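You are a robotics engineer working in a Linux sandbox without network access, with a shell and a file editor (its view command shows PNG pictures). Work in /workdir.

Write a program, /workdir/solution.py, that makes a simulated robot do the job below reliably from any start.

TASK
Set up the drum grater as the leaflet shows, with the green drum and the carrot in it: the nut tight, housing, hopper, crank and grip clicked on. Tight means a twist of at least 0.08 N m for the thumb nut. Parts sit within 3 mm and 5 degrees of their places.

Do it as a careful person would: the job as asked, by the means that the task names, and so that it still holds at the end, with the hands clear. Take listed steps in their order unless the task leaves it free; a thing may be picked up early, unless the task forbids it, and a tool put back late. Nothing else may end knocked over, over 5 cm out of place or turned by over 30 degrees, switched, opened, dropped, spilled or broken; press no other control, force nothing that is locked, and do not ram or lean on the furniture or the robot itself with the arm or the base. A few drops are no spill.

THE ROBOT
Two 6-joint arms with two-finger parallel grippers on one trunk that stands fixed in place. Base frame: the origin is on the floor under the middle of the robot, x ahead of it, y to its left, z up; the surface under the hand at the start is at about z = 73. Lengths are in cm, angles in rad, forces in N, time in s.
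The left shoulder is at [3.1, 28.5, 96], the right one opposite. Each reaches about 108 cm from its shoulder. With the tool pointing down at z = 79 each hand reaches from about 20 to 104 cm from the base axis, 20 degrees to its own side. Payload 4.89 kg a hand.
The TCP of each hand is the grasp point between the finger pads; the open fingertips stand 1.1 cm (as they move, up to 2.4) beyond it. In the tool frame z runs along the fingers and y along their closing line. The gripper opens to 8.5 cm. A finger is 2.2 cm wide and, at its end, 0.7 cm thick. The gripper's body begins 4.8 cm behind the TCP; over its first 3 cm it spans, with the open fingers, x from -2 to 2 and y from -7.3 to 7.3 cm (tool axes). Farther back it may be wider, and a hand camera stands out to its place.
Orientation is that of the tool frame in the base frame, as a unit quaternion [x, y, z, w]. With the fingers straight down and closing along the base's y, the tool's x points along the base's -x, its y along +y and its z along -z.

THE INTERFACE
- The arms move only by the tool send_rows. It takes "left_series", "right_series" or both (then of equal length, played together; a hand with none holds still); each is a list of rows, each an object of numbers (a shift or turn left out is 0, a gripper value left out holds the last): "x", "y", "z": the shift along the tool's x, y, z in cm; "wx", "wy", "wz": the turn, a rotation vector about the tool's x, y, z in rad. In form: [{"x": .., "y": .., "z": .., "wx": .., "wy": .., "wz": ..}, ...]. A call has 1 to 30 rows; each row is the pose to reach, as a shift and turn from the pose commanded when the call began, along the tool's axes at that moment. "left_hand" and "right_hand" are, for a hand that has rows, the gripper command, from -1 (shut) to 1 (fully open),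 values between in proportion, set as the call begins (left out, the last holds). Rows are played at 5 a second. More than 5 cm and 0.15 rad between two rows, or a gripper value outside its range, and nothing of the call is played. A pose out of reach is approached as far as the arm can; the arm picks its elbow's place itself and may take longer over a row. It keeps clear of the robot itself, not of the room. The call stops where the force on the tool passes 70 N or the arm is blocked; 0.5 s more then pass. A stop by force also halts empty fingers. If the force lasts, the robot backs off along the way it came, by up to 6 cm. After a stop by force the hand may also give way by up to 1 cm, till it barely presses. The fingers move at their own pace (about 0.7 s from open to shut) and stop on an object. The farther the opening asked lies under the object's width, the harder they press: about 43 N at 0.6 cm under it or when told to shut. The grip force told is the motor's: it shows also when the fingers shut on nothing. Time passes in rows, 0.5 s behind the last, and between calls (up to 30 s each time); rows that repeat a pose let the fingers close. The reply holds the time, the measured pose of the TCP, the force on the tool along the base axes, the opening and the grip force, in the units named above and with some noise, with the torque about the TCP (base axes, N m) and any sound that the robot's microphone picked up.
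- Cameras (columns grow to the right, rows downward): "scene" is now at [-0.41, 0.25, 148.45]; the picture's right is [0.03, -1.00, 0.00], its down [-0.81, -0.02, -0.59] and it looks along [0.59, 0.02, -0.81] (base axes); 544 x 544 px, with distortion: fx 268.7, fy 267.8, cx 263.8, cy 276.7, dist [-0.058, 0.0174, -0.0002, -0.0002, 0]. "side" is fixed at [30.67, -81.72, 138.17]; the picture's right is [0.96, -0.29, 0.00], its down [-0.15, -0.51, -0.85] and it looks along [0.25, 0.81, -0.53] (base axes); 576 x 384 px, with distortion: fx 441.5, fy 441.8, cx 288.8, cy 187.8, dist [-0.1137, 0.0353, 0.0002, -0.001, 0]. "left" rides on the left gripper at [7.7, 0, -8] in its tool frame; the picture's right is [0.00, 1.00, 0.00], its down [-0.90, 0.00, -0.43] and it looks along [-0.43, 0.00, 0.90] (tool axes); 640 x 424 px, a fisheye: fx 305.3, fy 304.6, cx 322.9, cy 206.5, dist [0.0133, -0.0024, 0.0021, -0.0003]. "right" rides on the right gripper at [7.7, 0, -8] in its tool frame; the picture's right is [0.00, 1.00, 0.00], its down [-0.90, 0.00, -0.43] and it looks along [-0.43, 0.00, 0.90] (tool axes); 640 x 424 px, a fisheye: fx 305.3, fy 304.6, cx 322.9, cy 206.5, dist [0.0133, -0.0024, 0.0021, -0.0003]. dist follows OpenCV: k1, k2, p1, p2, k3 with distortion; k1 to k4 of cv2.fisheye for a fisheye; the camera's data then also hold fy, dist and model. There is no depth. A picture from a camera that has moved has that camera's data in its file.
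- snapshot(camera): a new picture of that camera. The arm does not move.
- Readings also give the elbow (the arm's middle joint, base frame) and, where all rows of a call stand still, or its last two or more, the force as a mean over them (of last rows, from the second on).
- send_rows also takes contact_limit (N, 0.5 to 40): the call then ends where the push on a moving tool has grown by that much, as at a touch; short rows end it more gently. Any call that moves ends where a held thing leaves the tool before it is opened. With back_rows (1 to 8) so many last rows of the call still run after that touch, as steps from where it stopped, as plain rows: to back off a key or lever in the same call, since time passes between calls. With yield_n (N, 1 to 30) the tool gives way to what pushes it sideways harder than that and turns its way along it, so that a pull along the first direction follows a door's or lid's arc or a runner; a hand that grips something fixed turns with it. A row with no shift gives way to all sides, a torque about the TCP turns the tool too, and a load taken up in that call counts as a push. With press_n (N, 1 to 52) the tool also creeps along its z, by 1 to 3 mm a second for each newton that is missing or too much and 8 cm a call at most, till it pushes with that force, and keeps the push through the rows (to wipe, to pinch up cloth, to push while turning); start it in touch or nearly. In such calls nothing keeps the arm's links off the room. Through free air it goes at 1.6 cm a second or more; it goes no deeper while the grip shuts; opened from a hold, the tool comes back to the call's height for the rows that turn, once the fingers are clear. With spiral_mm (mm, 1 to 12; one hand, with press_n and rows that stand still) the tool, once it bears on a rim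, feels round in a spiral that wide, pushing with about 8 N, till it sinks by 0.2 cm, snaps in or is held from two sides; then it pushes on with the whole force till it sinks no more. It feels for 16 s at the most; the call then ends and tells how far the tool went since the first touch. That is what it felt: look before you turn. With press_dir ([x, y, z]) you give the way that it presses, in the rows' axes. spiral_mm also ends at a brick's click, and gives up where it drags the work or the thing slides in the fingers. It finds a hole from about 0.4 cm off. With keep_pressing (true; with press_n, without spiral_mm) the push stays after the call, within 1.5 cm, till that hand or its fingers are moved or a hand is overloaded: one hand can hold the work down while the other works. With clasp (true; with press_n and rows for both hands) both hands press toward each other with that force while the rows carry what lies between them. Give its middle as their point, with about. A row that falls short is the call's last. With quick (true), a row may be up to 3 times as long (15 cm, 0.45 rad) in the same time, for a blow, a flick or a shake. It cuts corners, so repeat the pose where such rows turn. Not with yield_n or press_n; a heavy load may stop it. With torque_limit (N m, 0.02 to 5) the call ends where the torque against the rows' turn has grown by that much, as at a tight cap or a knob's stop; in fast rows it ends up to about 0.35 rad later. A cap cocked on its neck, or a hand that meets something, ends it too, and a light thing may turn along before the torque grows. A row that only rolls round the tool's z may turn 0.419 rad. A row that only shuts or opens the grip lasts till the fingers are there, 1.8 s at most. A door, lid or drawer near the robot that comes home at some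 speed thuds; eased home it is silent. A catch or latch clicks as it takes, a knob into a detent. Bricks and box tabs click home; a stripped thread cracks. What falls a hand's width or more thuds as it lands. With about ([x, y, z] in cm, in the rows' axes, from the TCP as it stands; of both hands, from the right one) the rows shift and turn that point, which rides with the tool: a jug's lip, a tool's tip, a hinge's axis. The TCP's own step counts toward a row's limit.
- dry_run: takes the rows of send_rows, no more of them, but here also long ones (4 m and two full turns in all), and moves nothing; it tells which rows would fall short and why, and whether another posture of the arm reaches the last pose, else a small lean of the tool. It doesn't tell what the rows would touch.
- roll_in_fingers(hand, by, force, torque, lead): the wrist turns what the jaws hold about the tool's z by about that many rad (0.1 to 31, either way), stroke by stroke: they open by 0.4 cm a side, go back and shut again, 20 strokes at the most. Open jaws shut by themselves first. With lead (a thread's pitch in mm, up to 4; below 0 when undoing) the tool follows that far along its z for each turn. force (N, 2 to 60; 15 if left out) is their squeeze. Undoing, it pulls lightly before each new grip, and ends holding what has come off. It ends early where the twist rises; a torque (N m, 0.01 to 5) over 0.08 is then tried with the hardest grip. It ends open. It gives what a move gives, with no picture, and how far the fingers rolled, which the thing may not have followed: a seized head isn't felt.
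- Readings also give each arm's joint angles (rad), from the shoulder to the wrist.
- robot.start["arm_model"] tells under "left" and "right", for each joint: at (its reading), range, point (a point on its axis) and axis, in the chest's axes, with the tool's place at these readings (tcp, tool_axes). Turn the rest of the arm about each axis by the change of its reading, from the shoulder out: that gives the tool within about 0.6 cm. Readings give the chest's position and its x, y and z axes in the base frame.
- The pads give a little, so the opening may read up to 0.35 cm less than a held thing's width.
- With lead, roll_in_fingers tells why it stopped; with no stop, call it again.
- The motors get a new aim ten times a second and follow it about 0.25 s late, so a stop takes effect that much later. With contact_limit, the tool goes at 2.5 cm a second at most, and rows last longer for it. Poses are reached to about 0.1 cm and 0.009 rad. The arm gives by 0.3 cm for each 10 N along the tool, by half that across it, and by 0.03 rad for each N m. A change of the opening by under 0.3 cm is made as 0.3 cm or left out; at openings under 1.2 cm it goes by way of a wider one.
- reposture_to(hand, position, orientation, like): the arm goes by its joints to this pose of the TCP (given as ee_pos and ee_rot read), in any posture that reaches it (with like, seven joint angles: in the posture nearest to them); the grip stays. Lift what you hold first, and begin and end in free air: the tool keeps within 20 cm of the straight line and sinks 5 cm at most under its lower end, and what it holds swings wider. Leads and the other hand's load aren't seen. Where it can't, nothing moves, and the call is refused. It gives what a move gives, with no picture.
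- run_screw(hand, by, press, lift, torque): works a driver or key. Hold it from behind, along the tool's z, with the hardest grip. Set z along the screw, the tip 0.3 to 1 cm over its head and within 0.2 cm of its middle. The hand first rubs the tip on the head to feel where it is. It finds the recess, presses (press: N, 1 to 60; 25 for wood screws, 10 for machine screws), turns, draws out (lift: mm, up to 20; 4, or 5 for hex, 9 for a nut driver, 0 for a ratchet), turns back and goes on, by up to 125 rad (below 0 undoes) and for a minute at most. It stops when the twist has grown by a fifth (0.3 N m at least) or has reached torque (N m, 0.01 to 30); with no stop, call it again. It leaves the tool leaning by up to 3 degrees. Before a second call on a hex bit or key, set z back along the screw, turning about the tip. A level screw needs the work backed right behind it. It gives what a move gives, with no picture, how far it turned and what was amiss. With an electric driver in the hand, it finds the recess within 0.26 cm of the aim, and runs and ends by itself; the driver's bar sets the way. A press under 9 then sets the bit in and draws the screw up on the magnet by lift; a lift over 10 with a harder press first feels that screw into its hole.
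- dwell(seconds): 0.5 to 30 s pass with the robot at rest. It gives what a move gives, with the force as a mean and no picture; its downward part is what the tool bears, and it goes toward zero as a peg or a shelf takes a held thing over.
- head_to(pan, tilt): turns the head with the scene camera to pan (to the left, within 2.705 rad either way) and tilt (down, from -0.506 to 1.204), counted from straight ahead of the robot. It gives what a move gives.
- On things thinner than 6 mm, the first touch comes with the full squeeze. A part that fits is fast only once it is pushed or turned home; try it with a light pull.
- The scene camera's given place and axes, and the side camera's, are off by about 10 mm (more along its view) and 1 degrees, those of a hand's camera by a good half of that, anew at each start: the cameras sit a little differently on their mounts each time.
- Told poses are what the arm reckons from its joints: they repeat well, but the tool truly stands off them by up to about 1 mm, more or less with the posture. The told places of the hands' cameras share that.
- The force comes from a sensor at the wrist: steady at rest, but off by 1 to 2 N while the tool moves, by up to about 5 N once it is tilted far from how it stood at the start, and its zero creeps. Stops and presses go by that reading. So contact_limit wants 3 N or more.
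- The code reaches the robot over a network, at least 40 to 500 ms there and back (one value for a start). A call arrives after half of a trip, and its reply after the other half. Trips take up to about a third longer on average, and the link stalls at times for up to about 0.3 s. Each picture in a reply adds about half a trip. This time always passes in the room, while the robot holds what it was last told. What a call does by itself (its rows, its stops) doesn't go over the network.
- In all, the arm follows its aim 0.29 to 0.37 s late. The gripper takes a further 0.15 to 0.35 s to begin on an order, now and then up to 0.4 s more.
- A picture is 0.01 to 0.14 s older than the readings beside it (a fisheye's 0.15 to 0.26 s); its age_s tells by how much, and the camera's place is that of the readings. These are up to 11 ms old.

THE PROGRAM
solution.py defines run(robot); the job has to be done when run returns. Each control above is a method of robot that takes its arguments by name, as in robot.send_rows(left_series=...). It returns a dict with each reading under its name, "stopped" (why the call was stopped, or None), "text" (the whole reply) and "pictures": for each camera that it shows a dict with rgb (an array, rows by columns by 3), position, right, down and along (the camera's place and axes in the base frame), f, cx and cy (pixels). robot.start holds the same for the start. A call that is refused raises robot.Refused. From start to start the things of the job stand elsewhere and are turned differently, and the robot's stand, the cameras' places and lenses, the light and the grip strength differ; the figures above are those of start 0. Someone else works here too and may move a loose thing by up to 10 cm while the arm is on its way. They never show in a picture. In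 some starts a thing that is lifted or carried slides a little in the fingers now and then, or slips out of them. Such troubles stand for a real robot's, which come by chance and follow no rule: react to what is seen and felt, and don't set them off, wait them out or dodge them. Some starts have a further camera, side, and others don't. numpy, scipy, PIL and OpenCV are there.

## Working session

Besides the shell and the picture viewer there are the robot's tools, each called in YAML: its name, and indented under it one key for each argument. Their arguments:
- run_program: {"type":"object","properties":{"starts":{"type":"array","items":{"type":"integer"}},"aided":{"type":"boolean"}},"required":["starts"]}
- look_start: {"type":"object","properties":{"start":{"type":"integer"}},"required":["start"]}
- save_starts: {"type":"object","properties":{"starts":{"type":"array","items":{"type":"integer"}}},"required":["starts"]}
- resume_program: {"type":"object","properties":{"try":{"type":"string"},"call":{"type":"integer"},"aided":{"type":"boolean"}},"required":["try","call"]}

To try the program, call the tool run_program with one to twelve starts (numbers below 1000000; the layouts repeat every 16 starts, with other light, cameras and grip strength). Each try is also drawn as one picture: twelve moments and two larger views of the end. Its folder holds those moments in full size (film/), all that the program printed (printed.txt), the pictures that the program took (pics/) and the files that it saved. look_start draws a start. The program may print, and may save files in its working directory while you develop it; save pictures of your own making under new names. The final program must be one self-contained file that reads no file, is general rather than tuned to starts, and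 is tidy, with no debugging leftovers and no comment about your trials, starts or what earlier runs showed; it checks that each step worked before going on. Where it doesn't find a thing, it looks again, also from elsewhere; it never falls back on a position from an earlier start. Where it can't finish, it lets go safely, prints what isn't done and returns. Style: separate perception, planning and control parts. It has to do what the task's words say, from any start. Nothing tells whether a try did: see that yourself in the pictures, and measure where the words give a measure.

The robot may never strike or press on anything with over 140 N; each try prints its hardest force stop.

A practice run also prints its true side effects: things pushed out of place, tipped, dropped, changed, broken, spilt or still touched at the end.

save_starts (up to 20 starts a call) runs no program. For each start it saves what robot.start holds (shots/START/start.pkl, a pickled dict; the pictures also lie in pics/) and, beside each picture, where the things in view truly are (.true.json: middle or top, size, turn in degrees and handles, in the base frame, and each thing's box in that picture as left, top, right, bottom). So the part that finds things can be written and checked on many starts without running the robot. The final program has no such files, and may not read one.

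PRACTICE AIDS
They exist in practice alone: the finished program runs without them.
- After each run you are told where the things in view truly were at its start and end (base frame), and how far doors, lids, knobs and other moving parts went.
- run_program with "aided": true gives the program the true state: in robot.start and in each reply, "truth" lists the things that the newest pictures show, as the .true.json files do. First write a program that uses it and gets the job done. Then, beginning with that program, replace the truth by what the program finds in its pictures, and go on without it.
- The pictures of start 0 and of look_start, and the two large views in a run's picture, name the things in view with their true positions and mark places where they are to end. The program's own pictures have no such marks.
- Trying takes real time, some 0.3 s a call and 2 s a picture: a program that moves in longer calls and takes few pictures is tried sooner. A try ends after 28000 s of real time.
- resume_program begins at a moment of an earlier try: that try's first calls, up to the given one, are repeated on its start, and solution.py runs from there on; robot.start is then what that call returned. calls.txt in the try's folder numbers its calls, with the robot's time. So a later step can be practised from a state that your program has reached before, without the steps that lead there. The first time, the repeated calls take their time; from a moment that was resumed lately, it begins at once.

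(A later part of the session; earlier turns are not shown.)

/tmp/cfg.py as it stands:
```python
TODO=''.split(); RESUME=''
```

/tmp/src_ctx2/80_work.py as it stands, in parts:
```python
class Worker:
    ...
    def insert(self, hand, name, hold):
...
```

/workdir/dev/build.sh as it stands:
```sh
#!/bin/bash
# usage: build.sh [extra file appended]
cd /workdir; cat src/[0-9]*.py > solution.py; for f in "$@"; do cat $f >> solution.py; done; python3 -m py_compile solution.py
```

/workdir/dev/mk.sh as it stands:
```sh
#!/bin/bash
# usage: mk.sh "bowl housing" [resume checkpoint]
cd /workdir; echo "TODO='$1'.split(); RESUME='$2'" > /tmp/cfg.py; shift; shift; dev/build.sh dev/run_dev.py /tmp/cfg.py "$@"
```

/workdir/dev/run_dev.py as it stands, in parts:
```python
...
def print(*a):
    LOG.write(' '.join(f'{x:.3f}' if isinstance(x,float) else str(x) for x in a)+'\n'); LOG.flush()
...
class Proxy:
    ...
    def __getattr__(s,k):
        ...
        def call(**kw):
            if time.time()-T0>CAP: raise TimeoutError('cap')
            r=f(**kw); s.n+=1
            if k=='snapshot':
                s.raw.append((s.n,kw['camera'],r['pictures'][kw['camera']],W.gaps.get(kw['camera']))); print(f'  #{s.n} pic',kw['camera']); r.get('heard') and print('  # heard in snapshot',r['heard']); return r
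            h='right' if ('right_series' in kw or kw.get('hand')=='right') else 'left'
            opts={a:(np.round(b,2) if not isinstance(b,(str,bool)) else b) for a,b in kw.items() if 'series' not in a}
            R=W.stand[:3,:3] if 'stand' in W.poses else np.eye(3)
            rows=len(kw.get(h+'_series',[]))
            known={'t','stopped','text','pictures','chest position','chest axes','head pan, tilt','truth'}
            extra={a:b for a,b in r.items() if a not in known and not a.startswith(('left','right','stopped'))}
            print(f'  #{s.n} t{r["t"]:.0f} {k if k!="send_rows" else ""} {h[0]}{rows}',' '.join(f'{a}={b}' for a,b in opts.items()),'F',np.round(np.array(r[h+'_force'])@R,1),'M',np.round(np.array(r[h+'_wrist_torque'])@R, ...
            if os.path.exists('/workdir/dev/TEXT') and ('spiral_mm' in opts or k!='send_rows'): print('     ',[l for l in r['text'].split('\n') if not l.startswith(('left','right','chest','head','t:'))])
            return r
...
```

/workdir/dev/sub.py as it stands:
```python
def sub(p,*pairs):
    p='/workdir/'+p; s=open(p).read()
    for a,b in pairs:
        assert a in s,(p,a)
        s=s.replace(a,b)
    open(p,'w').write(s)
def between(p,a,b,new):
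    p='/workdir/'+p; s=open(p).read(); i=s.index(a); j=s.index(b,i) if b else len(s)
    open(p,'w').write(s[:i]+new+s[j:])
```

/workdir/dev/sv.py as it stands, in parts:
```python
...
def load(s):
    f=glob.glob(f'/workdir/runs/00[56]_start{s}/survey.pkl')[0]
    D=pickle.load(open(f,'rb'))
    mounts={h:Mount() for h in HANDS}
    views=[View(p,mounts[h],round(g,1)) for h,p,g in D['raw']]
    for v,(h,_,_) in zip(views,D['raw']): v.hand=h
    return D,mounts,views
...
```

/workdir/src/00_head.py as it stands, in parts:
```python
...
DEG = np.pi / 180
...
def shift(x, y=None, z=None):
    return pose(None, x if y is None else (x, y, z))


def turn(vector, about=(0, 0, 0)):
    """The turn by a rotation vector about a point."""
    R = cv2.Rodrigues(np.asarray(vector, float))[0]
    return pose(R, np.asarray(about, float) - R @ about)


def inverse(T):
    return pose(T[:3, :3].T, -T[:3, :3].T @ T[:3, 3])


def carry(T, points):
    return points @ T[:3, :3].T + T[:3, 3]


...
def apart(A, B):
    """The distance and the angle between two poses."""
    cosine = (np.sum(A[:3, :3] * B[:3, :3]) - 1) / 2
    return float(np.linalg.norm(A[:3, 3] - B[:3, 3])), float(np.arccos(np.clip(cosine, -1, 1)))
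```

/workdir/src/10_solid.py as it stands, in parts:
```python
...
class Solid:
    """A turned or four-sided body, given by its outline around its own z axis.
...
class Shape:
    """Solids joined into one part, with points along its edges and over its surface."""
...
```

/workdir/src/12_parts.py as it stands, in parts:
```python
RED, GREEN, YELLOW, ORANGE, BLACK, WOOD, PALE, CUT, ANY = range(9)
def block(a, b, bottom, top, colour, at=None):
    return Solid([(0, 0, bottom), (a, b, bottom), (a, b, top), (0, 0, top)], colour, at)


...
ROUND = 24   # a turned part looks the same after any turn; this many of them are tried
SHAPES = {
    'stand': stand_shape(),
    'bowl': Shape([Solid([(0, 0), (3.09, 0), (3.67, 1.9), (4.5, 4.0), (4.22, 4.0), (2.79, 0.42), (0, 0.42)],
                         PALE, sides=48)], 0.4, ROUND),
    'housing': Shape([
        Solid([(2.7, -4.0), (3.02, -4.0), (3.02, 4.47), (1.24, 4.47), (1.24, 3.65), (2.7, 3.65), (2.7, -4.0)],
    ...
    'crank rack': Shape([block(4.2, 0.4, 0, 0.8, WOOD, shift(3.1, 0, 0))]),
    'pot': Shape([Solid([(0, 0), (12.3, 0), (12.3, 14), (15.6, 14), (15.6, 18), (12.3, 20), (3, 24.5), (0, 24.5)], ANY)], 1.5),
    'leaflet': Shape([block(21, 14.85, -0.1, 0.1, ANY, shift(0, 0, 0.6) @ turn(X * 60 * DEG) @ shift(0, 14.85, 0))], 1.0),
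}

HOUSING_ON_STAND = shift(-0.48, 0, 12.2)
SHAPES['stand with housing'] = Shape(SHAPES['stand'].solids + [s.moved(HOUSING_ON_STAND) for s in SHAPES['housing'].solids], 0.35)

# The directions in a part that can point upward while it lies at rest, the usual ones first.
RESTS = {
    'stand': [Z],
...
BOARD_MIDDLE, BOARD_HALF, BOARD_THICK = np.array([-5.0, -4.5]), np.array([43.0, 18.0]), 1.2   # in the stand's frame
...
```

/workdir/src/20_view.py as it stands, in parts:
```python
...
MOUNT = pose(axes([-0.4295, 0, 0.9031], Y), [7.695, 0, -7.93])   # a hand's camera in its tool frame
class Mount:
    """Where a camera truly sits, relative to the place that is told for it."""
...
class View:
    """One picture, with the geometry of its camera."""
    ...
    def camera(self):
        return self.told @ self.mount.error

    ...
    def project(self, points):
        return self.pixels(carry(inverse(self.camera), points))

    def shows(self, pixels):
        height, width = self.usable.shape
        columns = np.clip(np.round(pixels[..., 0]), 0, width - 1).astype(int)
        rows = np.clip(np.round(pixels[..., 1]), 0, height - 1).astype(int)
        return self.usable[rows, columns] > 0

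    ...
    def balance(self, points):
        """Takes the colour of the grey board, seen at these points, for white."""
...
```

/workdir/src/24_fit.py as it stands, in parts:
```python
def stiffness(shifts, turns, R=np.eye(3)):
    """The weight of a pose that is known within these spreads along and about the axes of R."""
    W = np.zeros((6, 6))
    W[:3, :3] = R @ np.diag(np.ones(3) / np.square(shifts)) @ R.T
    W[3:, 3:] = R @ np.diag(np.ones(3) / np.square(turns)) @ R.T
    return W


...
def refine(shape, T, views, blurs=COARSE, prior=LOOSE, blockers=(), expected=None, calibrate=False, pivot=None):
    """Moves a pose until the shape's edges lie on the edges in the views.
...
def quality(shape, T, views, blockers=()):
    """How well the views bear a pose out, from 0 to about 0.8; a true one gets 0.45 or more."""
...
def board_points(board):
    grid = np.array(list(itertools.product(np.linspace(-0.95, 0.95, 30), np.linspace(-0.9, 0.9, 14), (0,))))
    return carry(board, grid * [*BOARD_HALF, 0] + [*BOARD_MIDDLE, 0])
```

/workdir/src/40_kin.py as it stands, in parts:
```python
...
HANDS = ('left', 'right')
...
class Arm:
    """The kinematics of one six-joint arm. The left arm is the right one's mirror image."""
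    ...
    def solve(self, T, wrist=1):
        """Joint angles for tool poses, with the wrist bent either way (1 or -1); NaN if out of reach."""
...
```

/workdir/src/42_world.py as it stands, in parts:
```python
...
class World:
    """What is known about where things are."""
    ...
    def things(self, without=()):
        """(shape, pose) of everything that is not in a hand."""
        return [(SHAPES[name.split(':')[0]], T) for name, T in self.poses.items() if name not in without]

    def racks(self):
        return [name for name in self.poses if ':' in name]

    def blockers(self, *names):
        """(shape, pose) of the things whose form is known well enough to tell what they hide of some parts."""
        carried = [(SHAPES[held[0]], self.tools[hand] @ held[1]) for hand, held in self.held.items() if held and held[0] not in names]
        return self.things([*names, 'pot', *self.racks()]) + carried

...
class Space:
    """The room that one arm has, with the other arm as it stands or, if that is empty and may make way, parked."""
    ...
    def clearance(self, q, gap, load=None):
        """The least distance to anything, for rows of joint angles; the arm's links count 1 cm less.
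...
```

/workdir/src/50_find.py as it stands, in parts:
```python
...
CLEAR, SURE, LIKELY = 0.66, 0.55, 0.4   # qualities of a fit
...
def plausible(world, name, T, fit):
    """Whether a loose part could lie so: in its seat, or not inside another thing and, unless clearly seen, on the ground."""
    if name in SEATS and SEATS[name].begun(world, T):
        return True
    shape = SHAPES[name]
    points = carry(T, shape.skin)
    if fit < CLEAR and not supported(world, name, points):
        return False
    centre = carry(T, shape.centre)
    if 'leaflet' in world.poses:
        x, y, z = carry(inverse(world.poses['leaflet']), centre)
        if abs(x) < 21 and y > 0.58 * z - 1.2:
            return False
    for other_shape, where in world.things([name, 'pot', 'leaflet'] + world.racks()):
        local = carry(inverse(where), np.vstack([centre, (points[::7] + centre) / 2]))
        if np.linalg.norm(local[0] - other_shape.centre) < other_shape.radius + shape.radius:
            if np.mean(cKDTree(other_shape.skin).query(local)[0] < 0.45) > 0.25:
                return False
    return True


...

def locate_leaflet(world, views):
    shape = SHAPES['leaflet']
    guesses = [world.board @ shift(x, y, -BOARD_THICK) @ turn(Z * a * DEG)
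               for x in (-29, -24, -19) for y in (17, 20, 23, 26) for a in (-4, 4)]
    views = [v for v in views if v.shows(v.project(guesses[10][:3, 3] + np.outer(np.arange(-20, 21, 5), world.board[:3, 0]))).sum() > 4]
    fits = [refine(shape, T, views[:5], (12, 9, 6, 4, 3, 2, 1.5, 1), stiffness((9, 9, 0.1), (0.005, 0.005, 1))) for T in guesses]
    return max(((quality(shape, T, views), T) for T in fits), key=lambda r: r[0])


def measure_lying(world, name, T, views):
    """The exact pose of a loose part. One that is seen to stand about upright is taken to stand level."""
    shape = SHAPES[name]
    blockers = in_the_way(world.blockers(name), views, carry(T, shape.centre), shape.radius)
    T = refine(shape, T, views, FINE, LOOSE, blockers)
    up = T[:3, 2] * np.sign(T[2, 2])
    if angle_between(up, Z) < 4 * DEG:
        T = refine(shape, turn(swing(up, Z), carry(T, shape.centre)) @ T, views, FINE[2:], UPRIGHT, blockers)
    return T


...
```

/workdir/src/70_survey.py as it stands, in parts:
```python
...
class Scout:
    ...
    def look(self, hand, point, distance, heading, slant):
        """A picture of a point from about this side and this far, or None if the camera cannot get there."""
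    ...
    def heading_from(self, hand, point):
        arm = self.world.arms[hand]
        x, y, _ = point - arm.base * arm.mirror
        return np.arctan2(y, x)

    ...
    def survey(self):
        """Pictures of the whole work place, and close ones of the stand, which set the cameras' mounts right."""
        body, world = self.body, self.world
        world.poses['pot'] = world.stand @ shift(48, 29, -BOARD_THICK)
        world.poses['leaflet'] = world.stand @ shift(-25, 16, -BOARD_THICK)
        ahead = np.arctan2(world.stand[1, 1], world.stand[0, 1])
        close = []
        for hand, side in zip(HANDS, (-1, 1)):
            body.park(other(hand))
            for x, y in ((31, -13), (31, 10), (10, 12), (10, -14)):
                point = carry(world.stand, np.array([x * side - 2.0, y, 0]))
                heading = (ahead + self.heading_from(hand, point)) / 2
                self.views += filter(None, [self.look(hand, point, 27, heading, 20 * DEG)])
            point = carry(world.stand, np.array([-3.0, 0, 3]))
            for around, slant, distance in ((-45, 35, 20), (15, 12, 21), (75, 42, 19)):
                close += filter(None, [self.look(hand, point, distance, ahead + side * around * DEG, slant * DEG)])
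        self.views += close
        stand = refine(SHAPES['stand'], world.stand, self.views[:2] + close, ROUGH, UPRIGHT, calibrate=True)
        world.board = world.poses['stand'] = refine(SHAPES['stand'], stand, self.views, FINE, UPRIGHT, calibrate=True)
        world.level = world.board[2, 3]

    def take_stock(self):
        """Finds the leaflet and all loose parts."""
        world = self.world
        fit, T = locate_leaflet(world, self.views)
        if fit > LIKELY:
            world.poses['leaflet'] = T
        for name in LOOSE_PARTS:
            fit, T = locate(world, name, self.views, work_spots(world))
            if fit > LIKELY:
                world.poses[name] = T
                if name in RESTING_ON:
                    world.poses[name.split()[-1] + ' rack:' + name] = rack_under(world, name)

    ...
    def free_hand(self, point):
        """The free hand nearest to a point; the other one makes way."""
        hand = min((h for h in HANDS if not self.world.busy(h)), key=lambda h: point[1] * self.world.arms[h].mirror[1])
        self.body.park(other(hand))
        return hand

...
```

```bash
cd /workdir; cp -r src /tmp/src_026; cat dev/sub.py; cat > /tmp/e.py <<'EOF'
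import sys; sys.path.insert(0,'/workdir/dev')
from sub import *
sub('/workdir/src/12_parts.py',
("""    'pot': Shape([Solid([(0, 0), (12.3, 0), (12.3, 14), (15.6, 14), (15.6, 18), (12.3, 20), (3, 24.5), (0, 24.5)], ANY)], 1.5),
""","""    'pot': Shape([Solid([(0, 0), (13, 0), (13, 14), (16.3, 14), (16.3, 18), (13, 20), (3.7, 24.5), (0, 24.5)], ANY)], 1.5),
"""),
("""@ shift(0, 14.85, 0))], 1.0),
}
""","""@ shift(0, 14.85, 0))], 1.0),
    'unexplored': Shape([block(25, 16, 0, 25, ANY)], 1.5),
}

# The things behind the board: the outline that each is known by, and how far along the board its side of the table is.
BYSTANDERS = {'leaflet': (SHAPES['leaflet'], -24),
              'pot': (Shape([Solid([(0, 0), (11.7, 0), (12.15, 0.6), (12.15, 18.6), (0, 18.6)], ANY, sides=64)], 0.8, ROUND), 48)}
"""))
sub('/workdir/src/42_world.py',
("""    def racks(self):
        return [name for name in self.poses if ':' in name]
""","""    def vague(self):
        \"\"\"The things whose form is known only roughly.\"\"\"
        return [name for name in self.poses if ':' in name or name == 'pot']
"""),
("self.things([*names, 'pot', *self.racks()])","self.things([*names, *self.vague()])"))
sub('/workdir/src/50_find.py',("world.things([name, 'pot', 'leaflet'] + world.racks())","world.things([name, 'leaflet', *world.vague()])"))
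between('/workdir/src/50_find.py',"def locate_leaflet","def measure_lying",'''def locate_bystander(name, zone, views):
    """The best (quality, pose) of the leaflet or the pot in a zone of the table."""
    shape = BYSTANDERS[name][0]
    guesses = [zone @ shift(x, y, 0) @ turn(Z * a * DEG) for x in (-5, 0, 5) for y in (-13, -10, -7, -4, 1)
               for a in ((0,) if shape.folds == ROUND else (-4, 4))]
    front = carry(zone, np.array([(x, -10.0, z) for x in range(-20, 21, 5) for z in (0, 8)]))
    views = sorted(views, key=lambda view: -view.shows(view.project(front)).sum())[:5]
    fits = [refine(shape, T, views, (12, 9, 6, 4, 3, 2, 1.5, 1), stiffness((9, 9, 0.1), (0.005, 0.005, 1))) for T in guesses]
    return max(((quality(shape, T, views), T) for T in fits), key=lambda r: r[0])


''')
sub('/workdir/src/70_survey.py',
("""        world.poses['pot'] = world.stand @ shift(48, 29, -BOARD_THICK)
        world.poses['leaflet'] = world.stand @ shift(-25, 16, -BOARD_THICK)
""","""        for name, (_, along) in BYSTANDERS.items():
            world.poses['unexplored:' + name] = world.stand @ shift(along, 30, -BOARD_THICK)
"""),
('''    def take_stock(self):
        """Finds the leaflet and all loose parts."""
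        world = self.world
        fit, T = locate_leaflet(world, self.views)
        if fit > LIKELY:
            world.poses['leaflet'] = T
''','''    def find_bystander(self, name):
        """Finds the leaflet or the pot. Till then the arms keep out of its whole side of the table."""
        world, zone = self.world, self.world.poses['unexplored:' + name]
        fit, T = locate_bystander(name, zone, self.views)
        if fit < LIKELY:
            point = carry(zone, np.array([0, -10.0, 5]))
            hand = self.free_hand(point)
            views = [self.look(hand, point, 40, self.heading_from(hand, point) + side * 20 * DEG, 50 * DEG) for side in (-1, 1)]
            fit, T = locate_bystander(name, zone, list(filter(None, views)) + self.views)
        if fit > LIKELY - 0.1:
            del world.poses['unexplored:' + name]
            world.poses[name] = T

    def take_stock(self):
        """Finds the things behind the board and all loose parts."""
        world = self.world
        for name in BYSTANDERS:
            self.find_bystander(name)
'''))
EOF
python3 /tmp/e.py; diff -r /tmp/src_026 src | head -120
```

```text
def sub(p,*pairs):
    p='/workdir/'+p; s=open(p).read()
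    for a,b in pairs:
        assert a in s,(p,a)
        s=s.replace(a,b)
    open(p,'w').write(s)
def between(p,a,b,new):
    p='/workdir/'+p; s=open(p).read(); i=s.index(a); j=s.index(b,i) if b else len(s)
    open(p,'w').write(s[:i]+new+s[j:])Traceback (most recent call last):
  File "/tmp/e.py", line 3, in <module>
    sub('/workdir/src/12_parts.py',
    ~~~^^^^^^^^^^^^^^^^^^^^^^^^^^^^
    ("""    'pot': Shape([Solid([(0, 0), (12.3, 0), (12.3, 14), (15.6, 14), (15.6, 18), (12.3, 20), (3, 24.5), (0, 24.5)], ANY)], 1.5),
    ^^^^^^^^^^^^^^^^^^^^^^^^^^^^^^^^^^^^^^^^^^^^^^^^^^^^^^^^^^^^^^^^^^^^^^^^^^^^^^^^^^^^^^^^^^^^^^^^^^^^^^^^^^^^^^^^^^^^^^^^^^^^^^^^^^^
    ...<10 lines>...
                  'pot': (Shape([Solid([(0, 0), (11.7, 0), (12.15, 0.6), (12.15, 18.6), (0, 18.6)], ANY, sides=64)], 0.8, ROUND), 48)}
                  ^^^^^^^^^^^^^^^^^^^^^^^^^^^^^^^^^^^^^^^^^^^^^^^^^^^^^^^^^^^^^^^^^^^^^^^^^^^^^^^^^^^^^^^^^^^^^^^^^^^^^^^^^^^^^^^^^^^^
    """))
    ^^^^^
  File "/workdir/dev/sub.py", line 2, in sub
    p='/workdir/'+p; s=open(p).read()
                       ~~~~^^^
FileNotFoundError: [Errno 2] No such file or directory: '/workdir//workdir/src/12_parts.py'
```

```bash
cd /workdir; cat > /tmp/p.py <<'EOF'
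exec(open('/workdir/dev/sv.py').read())
import gc
runs=[r.split('/')[-1] for r in sorted(glob.glob('/workdir/runs/02[0-6]_*'))]
for r in runs[int(sys.argv[1])::2]:
    R=pickle.load(open(f'/workdir/runs/{r}/raw.pkl','rb')); D=pickle.load(open(f'/workdir/runs/{r}/ck_bowl.pkl','rb'))
    raw=[x for x in R['raw'] if x[0]<=D['n']]; R['raw']=None
    w=World.__new__(World); w.__dict__.update(D['world']); arms={}
    for h,d in w.arms.items(): arms[h]=Arm.__new__(Arm); arms[h].__dict__.update(d)
    w.arms=arms; mounts={h:Mount() for h in HANDS}
    for h in HANDS: mounts[h].error=D['mounts'][h]
    views=[]
    for n,h,p,g in raw:
        v=View(p,mounts[h],round(g,1)); v.balance(board_points(w.stand)); v.hand=h; views.append(v)
    out=[]; t=time.time()
    for name,(sh,al) in BYSTANDERS.items():
        zone=w.board@shift(al,30,-BOARD_THICK)
        q,T=locate_bystander(name,zone,views)
        out+= [name,round(q,2),carry(inverse(w.board),T[:3,3])[:2].round(1)]
        if name=='leaflet': out+=[np.round(np.array(apart(T,w.poses['leaflet']))*[1,57],1)]
    t=time.time()-t
    # survey clearances with zones
    w.poses={'stand':w.stand,**{'unexplored:'+n:w.board@shift(al,30,-BOARD_THICK) for n,(s,al) in BYSTANDERS.items()}}
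    cl=[]
    for v in views[2:]:
        tool=v.camera@inverse(v.mount.error)@inverse(MOUNT); q=w.arms[v.hand].solve(tool)
        cl.append(Space(w,v.hand,making_way=True).clearance(q,8.5)[0])
    print(r,len(views),*out,'t%.0f'%t,np.round(cl,1),flush=True)
    del views,raw; gc.collect()
EOF
export OPENBLAS_NUM_THREADS=1; python3 /tmp/p.py 0 > /tmp/p0.txt 2>&1 & python3 /tmp/p.py 1 > /tmp/p1.txt 2>&1; wait; cat /tmp/p0.txt /tmp/p1.txt
```

```text
Traceback (most recent call last):
  File "/tmp/p.py", line 15, in <module>
    for name,(sh,al) in BYSTANDERS.items():
                        ^^^^^^^^^^
NameError: name 'BYSTANDERS' is not defined
Traceback (most recent call last):
  File "/tmp/p.py", line 15, in <module>
    for name,(sh,al) in BYSTANDERS.items():
                        ^^^^^^^^^^
NameError: name 'BYSTANDERS' is not defined
```

```bash
cd /workdir; sed -i "s#'/workdir/src/#'src/#" /tmp/e.py; python3 /tmp/e.py; diff -r /tmp/src_026 src | grep -c '^[<>]'; export OPENBLAS_NUM_THREADS=1; python3 /tmp/p.py 0 > /tmp/p0.txt 2>&1 & python3 /tmp/p.py 1 > /tmp/p1.txt 2>&1; wait; cat /tmp/p0.txt /tmp/p1.txt
```

```text
54
020_start23 16 leaflet 0.91 [-26.1  20.4] [0.  0.1] pot 0.6 [48.6 29.6] t2 [2.5 0.9 0.2 2.5 2.5 2.5 2.5 2.5 0.7 2.5 2.5 2.5 2.5 2.3]
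021_start24 16 leaflet 0.54 [-23.4  21.9] [5.2 2.6] pot 0.44 [48.7 29.9] t2 [ 2.5  0.3 -0.2  2.5  2.5  2.5  2.5  2.5  0.6  2.5  2.5  2.5  2.5  2.2]
022_start29 16 leaflet 0.91 [-20.1  23.1] [0.1 0.2] pot 0.52 [48.6 29.8] t2 [ 2.5  0.  -0.8  2.5  2.5  2.5  2.5  2.5  0.3  2.5  2.5  2.5  2.5  2.5]
023_start10 16 leaflet 0.88 [-22.7  22.4] [0.  0.1] pot 0.5 [48.8 29.6] t2 [ 2.5 -0.3 -0.5  2.5  2.2  2.5  2.5  2.5  0.4  2.5  2.5  2.5  2.5  2.2]
024_start27 16 leaflet 0.94 [-29.2  19.6] [0.  0.1] pot 0.46 [48.5 29.7] t2 [ 2.5 -0.4 -0.5  2.5  2.5  2.5  2.5  2.5 -0.2  2.5  2.5  2.5  2.5  2.5]
025_start30 16 leaflet 0.93 [-23.4  22.8] [0.  0.1] pot 0.5 [48.6 29.8] t2 [2.5 0.2 0.2 2.5 2.5 2.5 2.5 2.5 0.  2.5 2.5 2.5 2.5 2.5]
025_start35 16 leaflet 0.92 [-27.6  23.8] [0. 0.] pot 0.48 [48.9 29.5] t2 [ 2.5 -0.3 -0.1  2.5  2.5  2.5  2.5  2.5  0.   2.5  2.5  2.5  2.5  2.5]
026_start20 16 leaflet 0.92 [-19.4  18.2] [0. 0.] pot 0.51 [48.5 29.8] t2 [2.5 0.  0.2 2.5 2.5 2.5 2.5 2.5 0.1 2.5 2.5 2.5 2.5 2.5]
026_start33 16 leaflet 0.63 [-24.6  21.4] [6.5 0.1] pot 0.49 [48.9 29.5] t2 [ 2.5 -0.4 -0.3  2.5  2.5  2.5  2.5  2.5 -0.5  2.5  2.5  2.5  2.5  2.5]
020_start32 16 leaflet 0.91 [-20.3  24. ] [0. 0.] pot 0.48 [48.5 29.8] t2 [2.5 0.7 0.6 2.5 2.5 2.5 2.5 2.5 0.9 2.5 2.5 2.5 2.5 2.5]
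021_start69 16 leaflet 0.96 [-27.4  20.5] [0. 0.] pot 0.38 [48.7 29.6] t2 [ 2.5  0.2 -0.4  2.5  2.5  2.5  2.5  2.5  2.1  2.2  2.5  2.5  2.5  2.5]
022_start85 16 leaflet 0.91 [-27.4  20.6] [0.  0.1] pot 0.48 [48.6 29.5] t2 [ 2.5  0.2 -0.5  2.5  2.5  2.5  2.5  2.5  2.1  2.1  2.5  2.5  2.5  2.5]
023_start9 16 leaflet 0.69 [-20.3  23. ] [0.1 0.2] pot 0.51 [48.6 29.8] t3 [ 2.5  0.1 -0.1  2.5  2.5  2.5  2.5  2.5 -0.   2.4  2.5  2.5  2.5  2.5]
024_start28 16 leaflet 0.92 [-23.5  23. ] [0. 0.] pot 0.49 [49.1 29.5] t2 [2.5 0.4 0.6 2.5 2.5 2.5 2.5 2.5 0.6 2.5 2.5 2.5 2.5 2.5]
025_start31 16 leaflet 0.94 [-23.4  22.4] [0.  0.1] pot 0.46 [48.6 29.7] t2 [2.5 0.3 0.1 2.5 2.5 2.5 2.5 2.5 0.3 2.5 2.5 2.5 2.5 2.5]
025_start70 16 leaflet 0.92 [-25.1  22.4] [0. 0.] pot 0.59 [48.7 29.8] t2 [ 2.5 -0.2 -0.1  2.5  2.5  2.5  2.5  2.5 -0.1  2.5  2.5  2.5  2.5  2.5]
026_start25 16 leaflet 0.96 [-21.  23.] [0.8 0.1] pot 0.58 [48.6 29.7] t2 [2.5 0.5 0.1 2.5 2.5 2.5 2.5 2.5 0.4 2.5 2.5 2.5 2.5 2.5]
026_start34 16 leaflet 0.9 [-26.7  21.2] [0.  0.1] pot 0.52 [49.  29.5] t2 [2.5 0.7 0.6 2.5 2.5 2.5 2.5 2.5 0.6 2.5 2.5 2.5 2.5 2.5]
```

```bash
cd /workdir; cat > /tmp/e.py <<'EOF'
import sys; sys.path.insert(0,'/workdir/dev')
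from sub import *
sub('src/70_survey.py',("shift(along, 30, -BOARD_THICK)","shift(along, 32, -BOARD_THICK)"),("np.array([0, -10.0, 5])","np.array([0, -12.0, 5])"))
between('src/50_find.py',"def locate_bystander","def measure_lying",'''def locate_bystander(name, zone, views):
    """The best (quality, pose) of the leaflet or the pot in a zone of the table."""
    shape = BYSTANDERS[name][0]
    front = carry(zone, np.array([(x, -12.0, z) for x in range(-20, 21, 5) for z in (0, 8)]))
    views = sorted(views, key=lambda view: -view.shows(view.project(front)).sum())[:6]

    def best(guesses):
        fits = [refine(shape, T, views, (12, 9, 6, 4, 3, 2, 1.5, 1), stiffness((9, 9, 0.1), (0.005, 0.005, 1))) for T in guesses]
        return max(((quality(shape, T, views), T) for T in fits), key=lambda r: r[0])

    _, rough = best([zone @ shift(x, y, 0) @ turn(Z * a * DEG) for x in (-5, 0, 5) for y in (-15, -12, -9, -6, -1) for a in (-4, 4)])
    return best([rough @ shift(x, 0, 0) for x in np.arange(-7.5, 8, 1.5)])


''')
EOF
python3 /tmp/e.py; sed -i 's/al,30,/al,32,/g' /tmp/p.py; export OPENBLAS_NUM_THREADS=1; python3 /tmp/p.py 0 > /tmp/p0.txt 2>&1 & python3 /tmp/p.py 1 > /tmp/p1.txt 2>&1; wait; cat /tmp/p0.txt /tmp/p1.txt
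```

```text
020_start23 16 leaflet 0.91 [-26.1  20.4] [0.  0.1] pot 0.59 [48.7 29.5] t4 [2.5 2.5 0.5 2.5 2.5 2.5 2.5 2.5 2.5 2.5 2.5 2.5 2.5 2.3]
021_start24 16 leaflet 0.85 [-18.4  21.9] [0.7 2.1] pot 0.45 [48.7 29.9] t4 [2.5 2.2 0.1 2.5 2.5 2.5 2.5 2.5 2.5 2.5 2.5 2.5 2.5 2.2]
022_start29 16 leaflet 0.9 [-20.1  23.1] [0.1 0.3] pot 0.58 [47.9 29.2] t4 [2.5 1.8 0.4 2.5 2.5 2.5 2.5 2.5 2.3 2.5 2.5 2.5 2.5 2.5]
023_start10 16 leaflet 0.88 [-22.7  22.4] [0.  0.1] pot 0.56 [48.5 29. ] t4 [2.5 1.7 0.  2.5 2.2 2.5 2.5 2.5 2.4 2.5 2.5 2.5 2.5 2.2]
024_start27 16 leaflet 0.93 [-29.2  19.6] [0.1 0.1] pot 0.54 [47.7 29.2] t4 [ 2.5  1.5 -0.5  2.5  2.5  2.5  2.5  2.5  1.8  2.5  2.5  2.5  2.5  2.5]
025_start30 16 leaflet 0.93 [-23.4  22.8] [0.  0.1] pot 0.49 [48.5 29.8] t4 [2.5 2.2 0.1 2.5 2.5 2.5 2.5 2.5 1.9 2.5 2.5 2.5 2.5 2.5]
025_start35 16 leaflet 0.92 [-27.6  23.8] [0. 0.] pot 0.48 [48.5 28.9] t4 [ 2.5  1.3 -0.1  2.5  2.5  2.5  2.5  2.5  1.5  2.5  2.5  2.5  2.5  2.5]
026_start20 16 leaflet 0.92 [-19.4  18.2] [0.  0.2] pot 0.5 [48.4 29.7] t4 [2.5 1.6 0.2 2.5 2.5 2.5 2.5 2.5 1.8 2.5 2.5 2.5 2.5 2.5]
026_start33 16 leaflet 0.94 [-26.9  21.5] [8.8 0.1] pot 0.5 [48.4 29.1] t4 [ 2.5  1.1 -0.4  2.5  2.5  2.5  2.5  2.5  1.1  2.5  2.5  2.5  2.5  2.5]
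020_start32 16 leaflet 0.9 [-20.3  24. ] [0. 0.] pot 0.51 [48.5 29.7] t5 [2.5 2.  0.7 2.5 2.5 2.5 2.5 2.5 2.1 2.5 2.5 2.5 2.5 2.5]
021_start69 16 leaflet 0.96 [-27.3  20.5] [0.  0.1] pot 0.38 [48.3 28.9] t4 [2.5 2.1 0.5 2.5 2.5 2.5 2.5 2.5 2.5 2.5 2.5 2.5 2.5 2.5]
022_start85 16 leaflet 0.92 [-27.3  20.6] [0.  0.1] pot 0.51 [48.3 28.9] t4 [2.5 2.  0.3 2.5 2.5 2.5 2.5 2.5 2.5 2.5 2.5 2.5 2.5 2.5]
023_start9 16 leaflet 0.93 [-21.  23.] [0.8 0.2] pot 0.52 [48.6 29.8] t4 [2.5 1.3 0.  2.5 2.5 2.5 2.5 2.5 1.6 2.5 2.5 2.5 2.5 2.5]
024_start28 16 leaflet 0.92 [-23.6  23. ] [0. 0.] pot 0.5 [49.  29.5] t4 [2.5 1.8 0.6 2.5 2.5 2.5 2.5 2.5 2.3 2.5 2.5 2.5 2.5 2.5]
025_start31 16 leaflet 0.94 [-23.4  22.5] [0.  0.1] pot 0.51 [48.6 29.1] t5 [2.5 1.6 0.3 2.5 2.5 2.5 2.5 2.5 1.3 2.5 2.5 2.5 2.5 2.5]
025_start70 16 leaflet 0.9 [-25.1  22.4] [0. 0.] pot 0.59 [48.7 29.8] t4 [ 2.5  1.6 -0.2  2.5  2.5  2.5  2.5  2.5  1.5  2.5  2.5  2.5  2.5  2.5]
026_start25 16 leaflet 0.95 [-21.  23.] [0.8 0.1] pot 0.58 [48.6 29.8] t4 [2.5 1.9 0.4 2.5 2.5 2.5 2.5 2.5 2.1 2.5 2.5 2.5 2.5 2.5]
026_start34 16 leaflet 0.89 [-26.7  21.2] [0.  0.1] pot 0.52 [48.5 29. ] t4 [2.5 2.5 0.6 2.5 2.5 2.5 2.5 2.5 2.3 2.5 2.5 2.5 2.5 2.5]
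```

```bash
cd /workdir; dev/mk.sh ""
```

```text
(no output)
```

run_program:
  starts: [101,36,39,40]

```text
start 101: the program ran to its end; ended at 2618 s after 1150 calls; force stops 0; side effects: gr grip is still touched; picture: runs/027_start101/film.png
truly, at the start (base frame, cm): catch bowl middle [58.3, 2.3, 76.2], turned -72.0 degrees; green grating drum middle [49.7, 20.9, 78.2], turned 163.0 degrees; white bush middle [87.8, -23.9, 75.0], turned -22.0 degrees; carrot piece middle [48.6, 32.4, 76.0], turned -82.0 degrees; wooden pusher middle [57.7, 22.2, 78.4], turned 170.0 degrees; grater housing middle [91.8, 7.4, 76.8], turned 91.0 degrees; grater crank middle [91.9, -18.5, 76.4], turned -45.0 degrees; thumb nut middle [82.6, -15.3, 75.1], turned 166.0 degrees; black crank grip middle [87.2, -4.5, 75.3], turned -104.0 degrees; grater hopper middle [97.0, -14.4, 76.0], turned 144.0 degrees; grater leaflet middle [79.1, 43.2, 86.3], turned -49.0 degrees; yellow grating drum middle [43.0, 14.1, 78.2], turned -145.0 degrees; grater stand middle [73.5, 6.3, 78.6], turned -45.0 degrees; grey parts board middle [69.9, 3.5, 74.9], turned -45.0 degrees
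truly, at the end (base frame, cm): catch bowl middle [71.6, 8.3, 77.8], turned 166.0 degrees; green grating drum middle [77.4, 2.7, 86.3], turned 13.0 degrees; white bush middle [79.9, 0.4, 86.3], turned -133.0 degrees; carrot piece middle [48.7, 32.4, 76.0], turned -82.0 degrees; wooden pusher middle [57.7, 22.2, 78.4], turned 170.0 degrees; grater housing middle [76.7, 3.3, 88.0], turned -43.0 degrees; grater crank middle [81.5, -1.1, 83.2], turned 43.0 degrees; thumb nut middle [82.1, -1.7, 86.3], turned 47.0 degrees; black crank grip middle [57.0, 0.5, 79.3], turned 144.0 degrees; grater hopper middle [97.0, -14.5, 76.0], turned 144.0 degrees; grey parts board middle [69.9, 3.4, 74.9], turned -45.0 degrees; grater stand middle [73.7, 6.2, 78.6], turned -44.0 degrees; yellow grating drum middle [43.0, 14.1, 78.2], turned -138.0 degrees; grater leaflet middle [79.1, 43.2, 86.3], turned -49.0 degrees
 poses}, **options)
           ~~~~~~~~~~~~~~~~~~^^^^^^^^^^^^^^^^^^^^^^^^^^
  File "solution.py", line 1793, in play_together
    reply = self.note(self.robot.send_rows(**options))
                      ~~~~~~~~~~~~~~~~~~~~^^^^^^^^^^^
  File "solution.py", line 2876, in call
    if time.time()-T0>CAP: raise TimeoutError('cap')
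                           ^^^^^^^^^^^^^^^^^^^^^^^^^
TimeoutError: cap

real 5004 cpu 273

start 36: the program ran to its end; ended at 871 s after 416 calls; force stops 0; side effects: none; picture: runs/027_start36/film.png
truly, at the start (base frame, cm): catch bowl middle [44.3, 12.9, 76.2], turned 137.0 degrees; green grating drum middle [54.9, 29.6, 78.2], turned 104.0 degrees; white bush middle [64.0, 19.6, 75.0], turned -120.0 degrees; carrot piece middle [72.0, 4.1, 76.0], turned 32.0 degrees; wooden pusher middle [65.6, 25.3, 78.4], turned 126.0 degrees; grater housing middle [48.6, -2.3, 77.0], turned -118.0 degrees; grater crank middle [56.9, -28.1, 76.4], turned -90.0 degrees; thumb nut middle [49.3, -17.5, 75.1], turned 139.0 degrees; black crank grip middle [41.6, -4.2, 75.3], turned -85.0 degrees; grater hopper middle [62.1, -37.5, 76.0], turned -8.0 degrees; yellow grating drum middle [45.4, 29.6, 78.2], turned 165.0 degrees; grater stand middle [61.4, 2.5, 78.6], turned -90.0 degrees; grey parts board middle [56.9, 3.0, 74.9], turned -90.0 degrees; grater leaflet middle [89.2, 18.5, 86.3], turned -83.0 degrees
truly, at the end (base frame, cm): catch bowl middle [61.4, 5.4, 77.8], turned 111.0 degrees; green grating drum middle [61.4, -2.7, 86.3], turned -19.0 degrees; white bush middle [61.4, -6.1, 86.3], turned -180.0 degrees; carrot piece middle [61.5, -1.4, 90.7], turned 8.0 degrees; wooden pusher middle [61.3, -1.5, 96.7], turned 90.0 degrees; grater housing middle [61.4, -1.8, 88.0], turned -90.0 degrees; grater crank middle [61.6, -8.4, 83.2], turned 0.0 degrees; thumb nut middle [61.4, -9.1, 86.3], turned 0.0 degrees; black crank grip middle [61.7, -9.5, 79.9], turned -180.0 degrees; grater hopper middle [61.4, -1.5, 95.3], turned 0.0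 degrees; yellow grating drum middle [45.4, 29.6, 78.2], turned 171.0 degrees
real 1692 cpu 120

start 39: the program ran to its end; ended at 1043 s after 446 calls; force stops 0; side effects: none; picture: runs/027_start39/film.png
truly, at the start (base frame, cm): catch bowl middle [66.0, 14.7, 76.2], turned 113.0 degrees; green grating drum middle [54.9, 24.6, 78.2], turned 104.0 degrees; white bush middle [59.0, -42.2, 75.0], turned -18.0 degrees; carrot piece middle [52.2, 0.8, 76.0], turned 64.0 degrees; wooden pusher middle [69.2, 33.7, 78.4], turned 157.0 degrees; grater housing middle [60.3, -21.3, 77.0], turned 150.0 degrees; grater crank middle [56.9, -33.1, 76.4], turned -90.0 degrees; thumb nut middle [70.0, -8.1, 75.1], turned -117.0 degrees; black crank grip middle [41.7, 2.0, 75.3], turned -91.0 degrees; grater hopper middle [41.9, -36.0, 76.0], turned -91.0 degrees; yellow grating drum middle [45.4, 24.6, 78.2], turned 166.0 degrees; grater stand middle [61.4, -2.5, 78.6], turned -90.0 degrees; grey parts board middle [56.9, -2.0, 74.9], turned -90.0 degrees; grater leaflet middle [91.4, 19.1, 86.3], turned -91.0 degrees
truly, at the end (base frame, cm): catch bowl middle [61.4, 0.5, 77.8], turned 98.0 degrees; green grating drum middle [61.4, -7.8, 86.3], turned -153.0 degrees; white bush middle [61.4, -11.1, 86.3], turned 97.0 degrees; carrot piece middle [61.6, -6.5, 90.7], turned 79.0 degrees; wooden pusher middle [61.5, -6.6, 96.7], turned 90.0 degrees; grater housing middle [61.4, -6.8, 88.0], turned -90.0 degrees; grater crank middle [61.5, -13.4, 83.2], turned 0.0 degrees; thumb nut middle [61.4, -14.1, 86.3], turned 180.0 degrees; black crank grip middle [61.5, -14.6, 79.9], turned -1.0 degrees; grater hopper middle [61.4, -6.6, 95.3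], turned -90.0 degrees; yellow grating drum middle [45.4, 24.6, 78.2], turned 170.0 degrees
real 1863 cpu 128

start 40: the program ran to its end; ended at 1001 s after 463 calls; force stops 0; side effects: none; picture: runs/027_start40/film.png
truly, at the start (base frame, cm): catch bowl middle [68.4, 24.6, 76.2], turned 90.0 degrees; green grating drum middle [59.9, 19.6, 78.2], turned 108.0 degrees; white bush middle [53.7, -25.2, 75.0], turned -63.0 degrees; carrot piece middle [83.8, -22.0, 74.4], turned 90.0 degrees; wooden pusher middle [84.4, 17.7, 74.6], turned 120.0 degrees; grater housing middle [65.6, -24.5, 77.0], turned 98.0 degrees; grater crank middle [61.9, -38.1, 76.4], turned -90.0 degrees; thumb nut middle [44.7, -32.3, 75.1], turned -123.0 degrees; black crank grip middle [65.9, -35.3, 75.3], turned -168.0 degrees; grater hopper middle [81.9, -11.9, 75.5], turned 33.0 degrees; yellow grating drum middle [50.4, 19.6, 78.2], turned 166.0 degrees; grey parts board middle [61.9, -7.0, 74.9], turned -90.0 degrees; grater stand middle [66.4, -7.5, 78.6], turned -90.0 degrees
truly, at the end (base frame, cm): catch bowl middle [66.5, -4.6, 77.8], turned 75.0 degrees; green grating drum middle [66.4, -12.7, 86.3], turned 2.0 degrees; white bush middle [66.4, -16.1, 86.3], turned 180.0 degrees; carrot piece middle [66.5, -11.5, 90.7], turned -102.0 degrees; wooden pusher middle [66.5, -11.6, 96.7], turned 0.0 degrees; grater housing middle [66.4, -11.8, 88.0], turned -90.0 degrees; grater crank middle [66.3, -18.4, 83.2], turned 179.0 degrees; thumb nut middle [66.4, -19.1, 86.3], turned 180.0 degrees; black crank grip middle [66.3, -19.5, 79.9], turned -3.0 degrees; grater hopper middle [66.4, -11.5, 95.3], turned 0.0 degrees; yellow grating drum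 middle [50.4, 19.6, 78.2], turned 171.0 degrees
real 1840 cpu 167
```

```bash
cd /workdir; cat dev/sum.sh dev/part.sh; dev/sum.sh 027_start101 | cut -c1-200 | head -150
```

```text
#!/bin/bash
for r in "$@"; do echo "#### $r"; grep "^[^ ]\|SLID\|FOUND\|SEATED\|CLICK\|PRESSED\|SQUEEZED\|SCREWED\|HUNTED\|REVIEW\|HANDED\|pop\|thud\|picked" /workdir/runs/$r/log.txt | sed 's/  */ /g' | cut -c1-120; done
#!/bin/bash
# part.sh RUN FROM TO : log between two call numbers
awk -v a=$2 -v b=$3 '/^  #[0-9]/{n=substr($1,2)+0} n>=a&&n<=b' /workdir/runs/$1/log.txt | grep -v "fitted housing\|stand stand\| pic [lr]" | grep -v "^  #[0-9]* t[0-9]*  [lr][0-9]*  F .* P  *$" | sed 's/stopped in row//; s/ hand)/)/; s/press_dir=\[[^]]*\]//; s/contact_limit/cl/; s/  */ /g; s/ LP \[[^]]*\]//' | cut -c1-${4:-170}
#### 027_start101
== bowl after call 36 real 169 cpu 45
 picked bowl right tilt 0 w 0.400 open 2.600
 SEATED bowl True [-0.02 0.03 0.25]
== housing after call 61 real 274 cpu 47
 picked housing right tilt 30 w 3.660 open 5.860
 SLID housing im15 q 0.61 moved [-1.19 -0.48 -0.3 ] [-2.4 1.6 7.8] at [ -8.85 -10.27 22.58]
housing: the housing has slid in the fingers
 FOUND housing im17 q 0.61 moved [0.11 0.01 0.05] [ 1.5 -0.4 -0.7] at [ -8.76 -10.28 22.62]
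 HANDED OVER by right True
 CLICK housing True grip force 36.300 0.000
 SEATED housing True [-0.01 0.02 0.46]
== drum after call 116 real 492 cpu 58
 picked drum left tilt 0 w 5.760 open 7.960
 SEATED drum True [0.12 0.01 0.48]
== bush after call 143 real 599 cpu 64
 picked bush right tilt 45 w 3.180 open 5.380
 #167 t428 r4 press_n=1.0 press_dir=[ 0.71 -0. 0.71] F [-6.2 4.1 -0.1] M [-0.24 -0.4 -0.11] gap 3.120 P [ 6.71 -0.71 12.
 SEATED bush True [0.52 0.04 2.65]
 #178 t454 l7 left_hand=-0.22 F [-0.6 0.1 0.4] M [ 0. -0.11 0.01] gap 3.290 P [-0.57 0.03 28.08] {'heard': 'pop'}
 CLICK housing False grip force 0.600 0.100
 PRESSED HOME housing False
== crank after call 196 real 838 cpu 67
 CLICK housing False grip force 0.100 0.100
 PRESSED HOME housing False
 picked crank right tilt 0 w 1.960 open 4.160
 picked crank right tilt 0 w 1.960 open 4.160
 picked crank right tilt 0 w 1.960 open 4.160
 picked crank right tilt 0 w 1.960 open 4.160
 picked crank right tilt 0 w 1.960 open 4.160
crank: the crank cannot be held as its seat needs it
 picked crank right tilt 0 w 1.960 open 4.160
 picked crank right tilt 0 w 1.960 open 4.160
crank: there is no way to take the crank
 picked crank left tilt 0 w 0.980 open 3.180
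 HANDED OVER by left True
 CLICK crank True grip force 36.800 36.500
 SEATED crank True [-0.08 0.13 0.57]
== nut after call 405 real 1730 cpu 244
 picked nut right tilt 60 w 2.840 open 5.040
 #441 t1197 r10 torque_limit=0.2 F [-7. 3.9 1.8] M [-0.37 -0.35 -0.89] gap 2.710 P [ 8.96 -1.29 12.51] LF [ 0.3 -0.1 -0.
 #483 t1278 r10 torque_limit=0.2 F [-3.5 1.5 1.4] M [-0.25 -0.38 -0.15] gap 2.760 P [ 9.01 -0.73 13.45] LF [ 0.5 -0.2 0.
 SCREWED False short 0.710
 SEATED nut False [0.69 0.35 1.45]
nut: the nut is not home
 CLICK housing True grip force 0.100 0.100
 PRESSED HOME housing True
 #636 t1584 r10 yield_n=2 right_hand=-1.0 F [-2.2 2.2 0.1] M [-0.16 -0.27 -0.09] gap 2.760 P [ 8.32 -0.35 13.74] LF [-4.
 SCREWED False short 0.850
 SEATED nut False [0.51 0.14 0.36]
nut: the nut is not home
 CLICK housing True grip force 0.200 0.000
 PRESSED HOME housing True
 #842 t1991 r10 torque_limit=0.2 F [ 0.2 -1.2 0.4] M [-0. -0.03 -0.05] gap 2.760 P [ 7.55 0.45 13.92] LF [-0.9 0.1 -0.1]
 SCREWED False short 0.563
 SEATED nut False [0.33 0.15 0.67]
nut: the nut is not home
 CLICK housing True grip force 0.100 0.100
 PRESSED HOME housing True
 #1063 t2429 r9 torque_limit=0.2 F [-4.4 0.1 1.9] M [-0.43 -0.48 -0.54] gap 2.810 P [ 7.37 -1.12 13.05] LF [-0.8 0.3 -0.
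 SCREWED True short 0.306
 SEATED nut True [0.27 0.15 0.44]
 CLICK housing True grip force 0.100 0.000
 PRESSED HOME housing True
== grip after call 1121 real 4918 cpu 261
 picked grip right tilt 105 w 2.140 open 4.340
 picked grip right tilt 60 w 2.140 open 4.340
Traceback (most recent call last):
TimeoutError: cap
```

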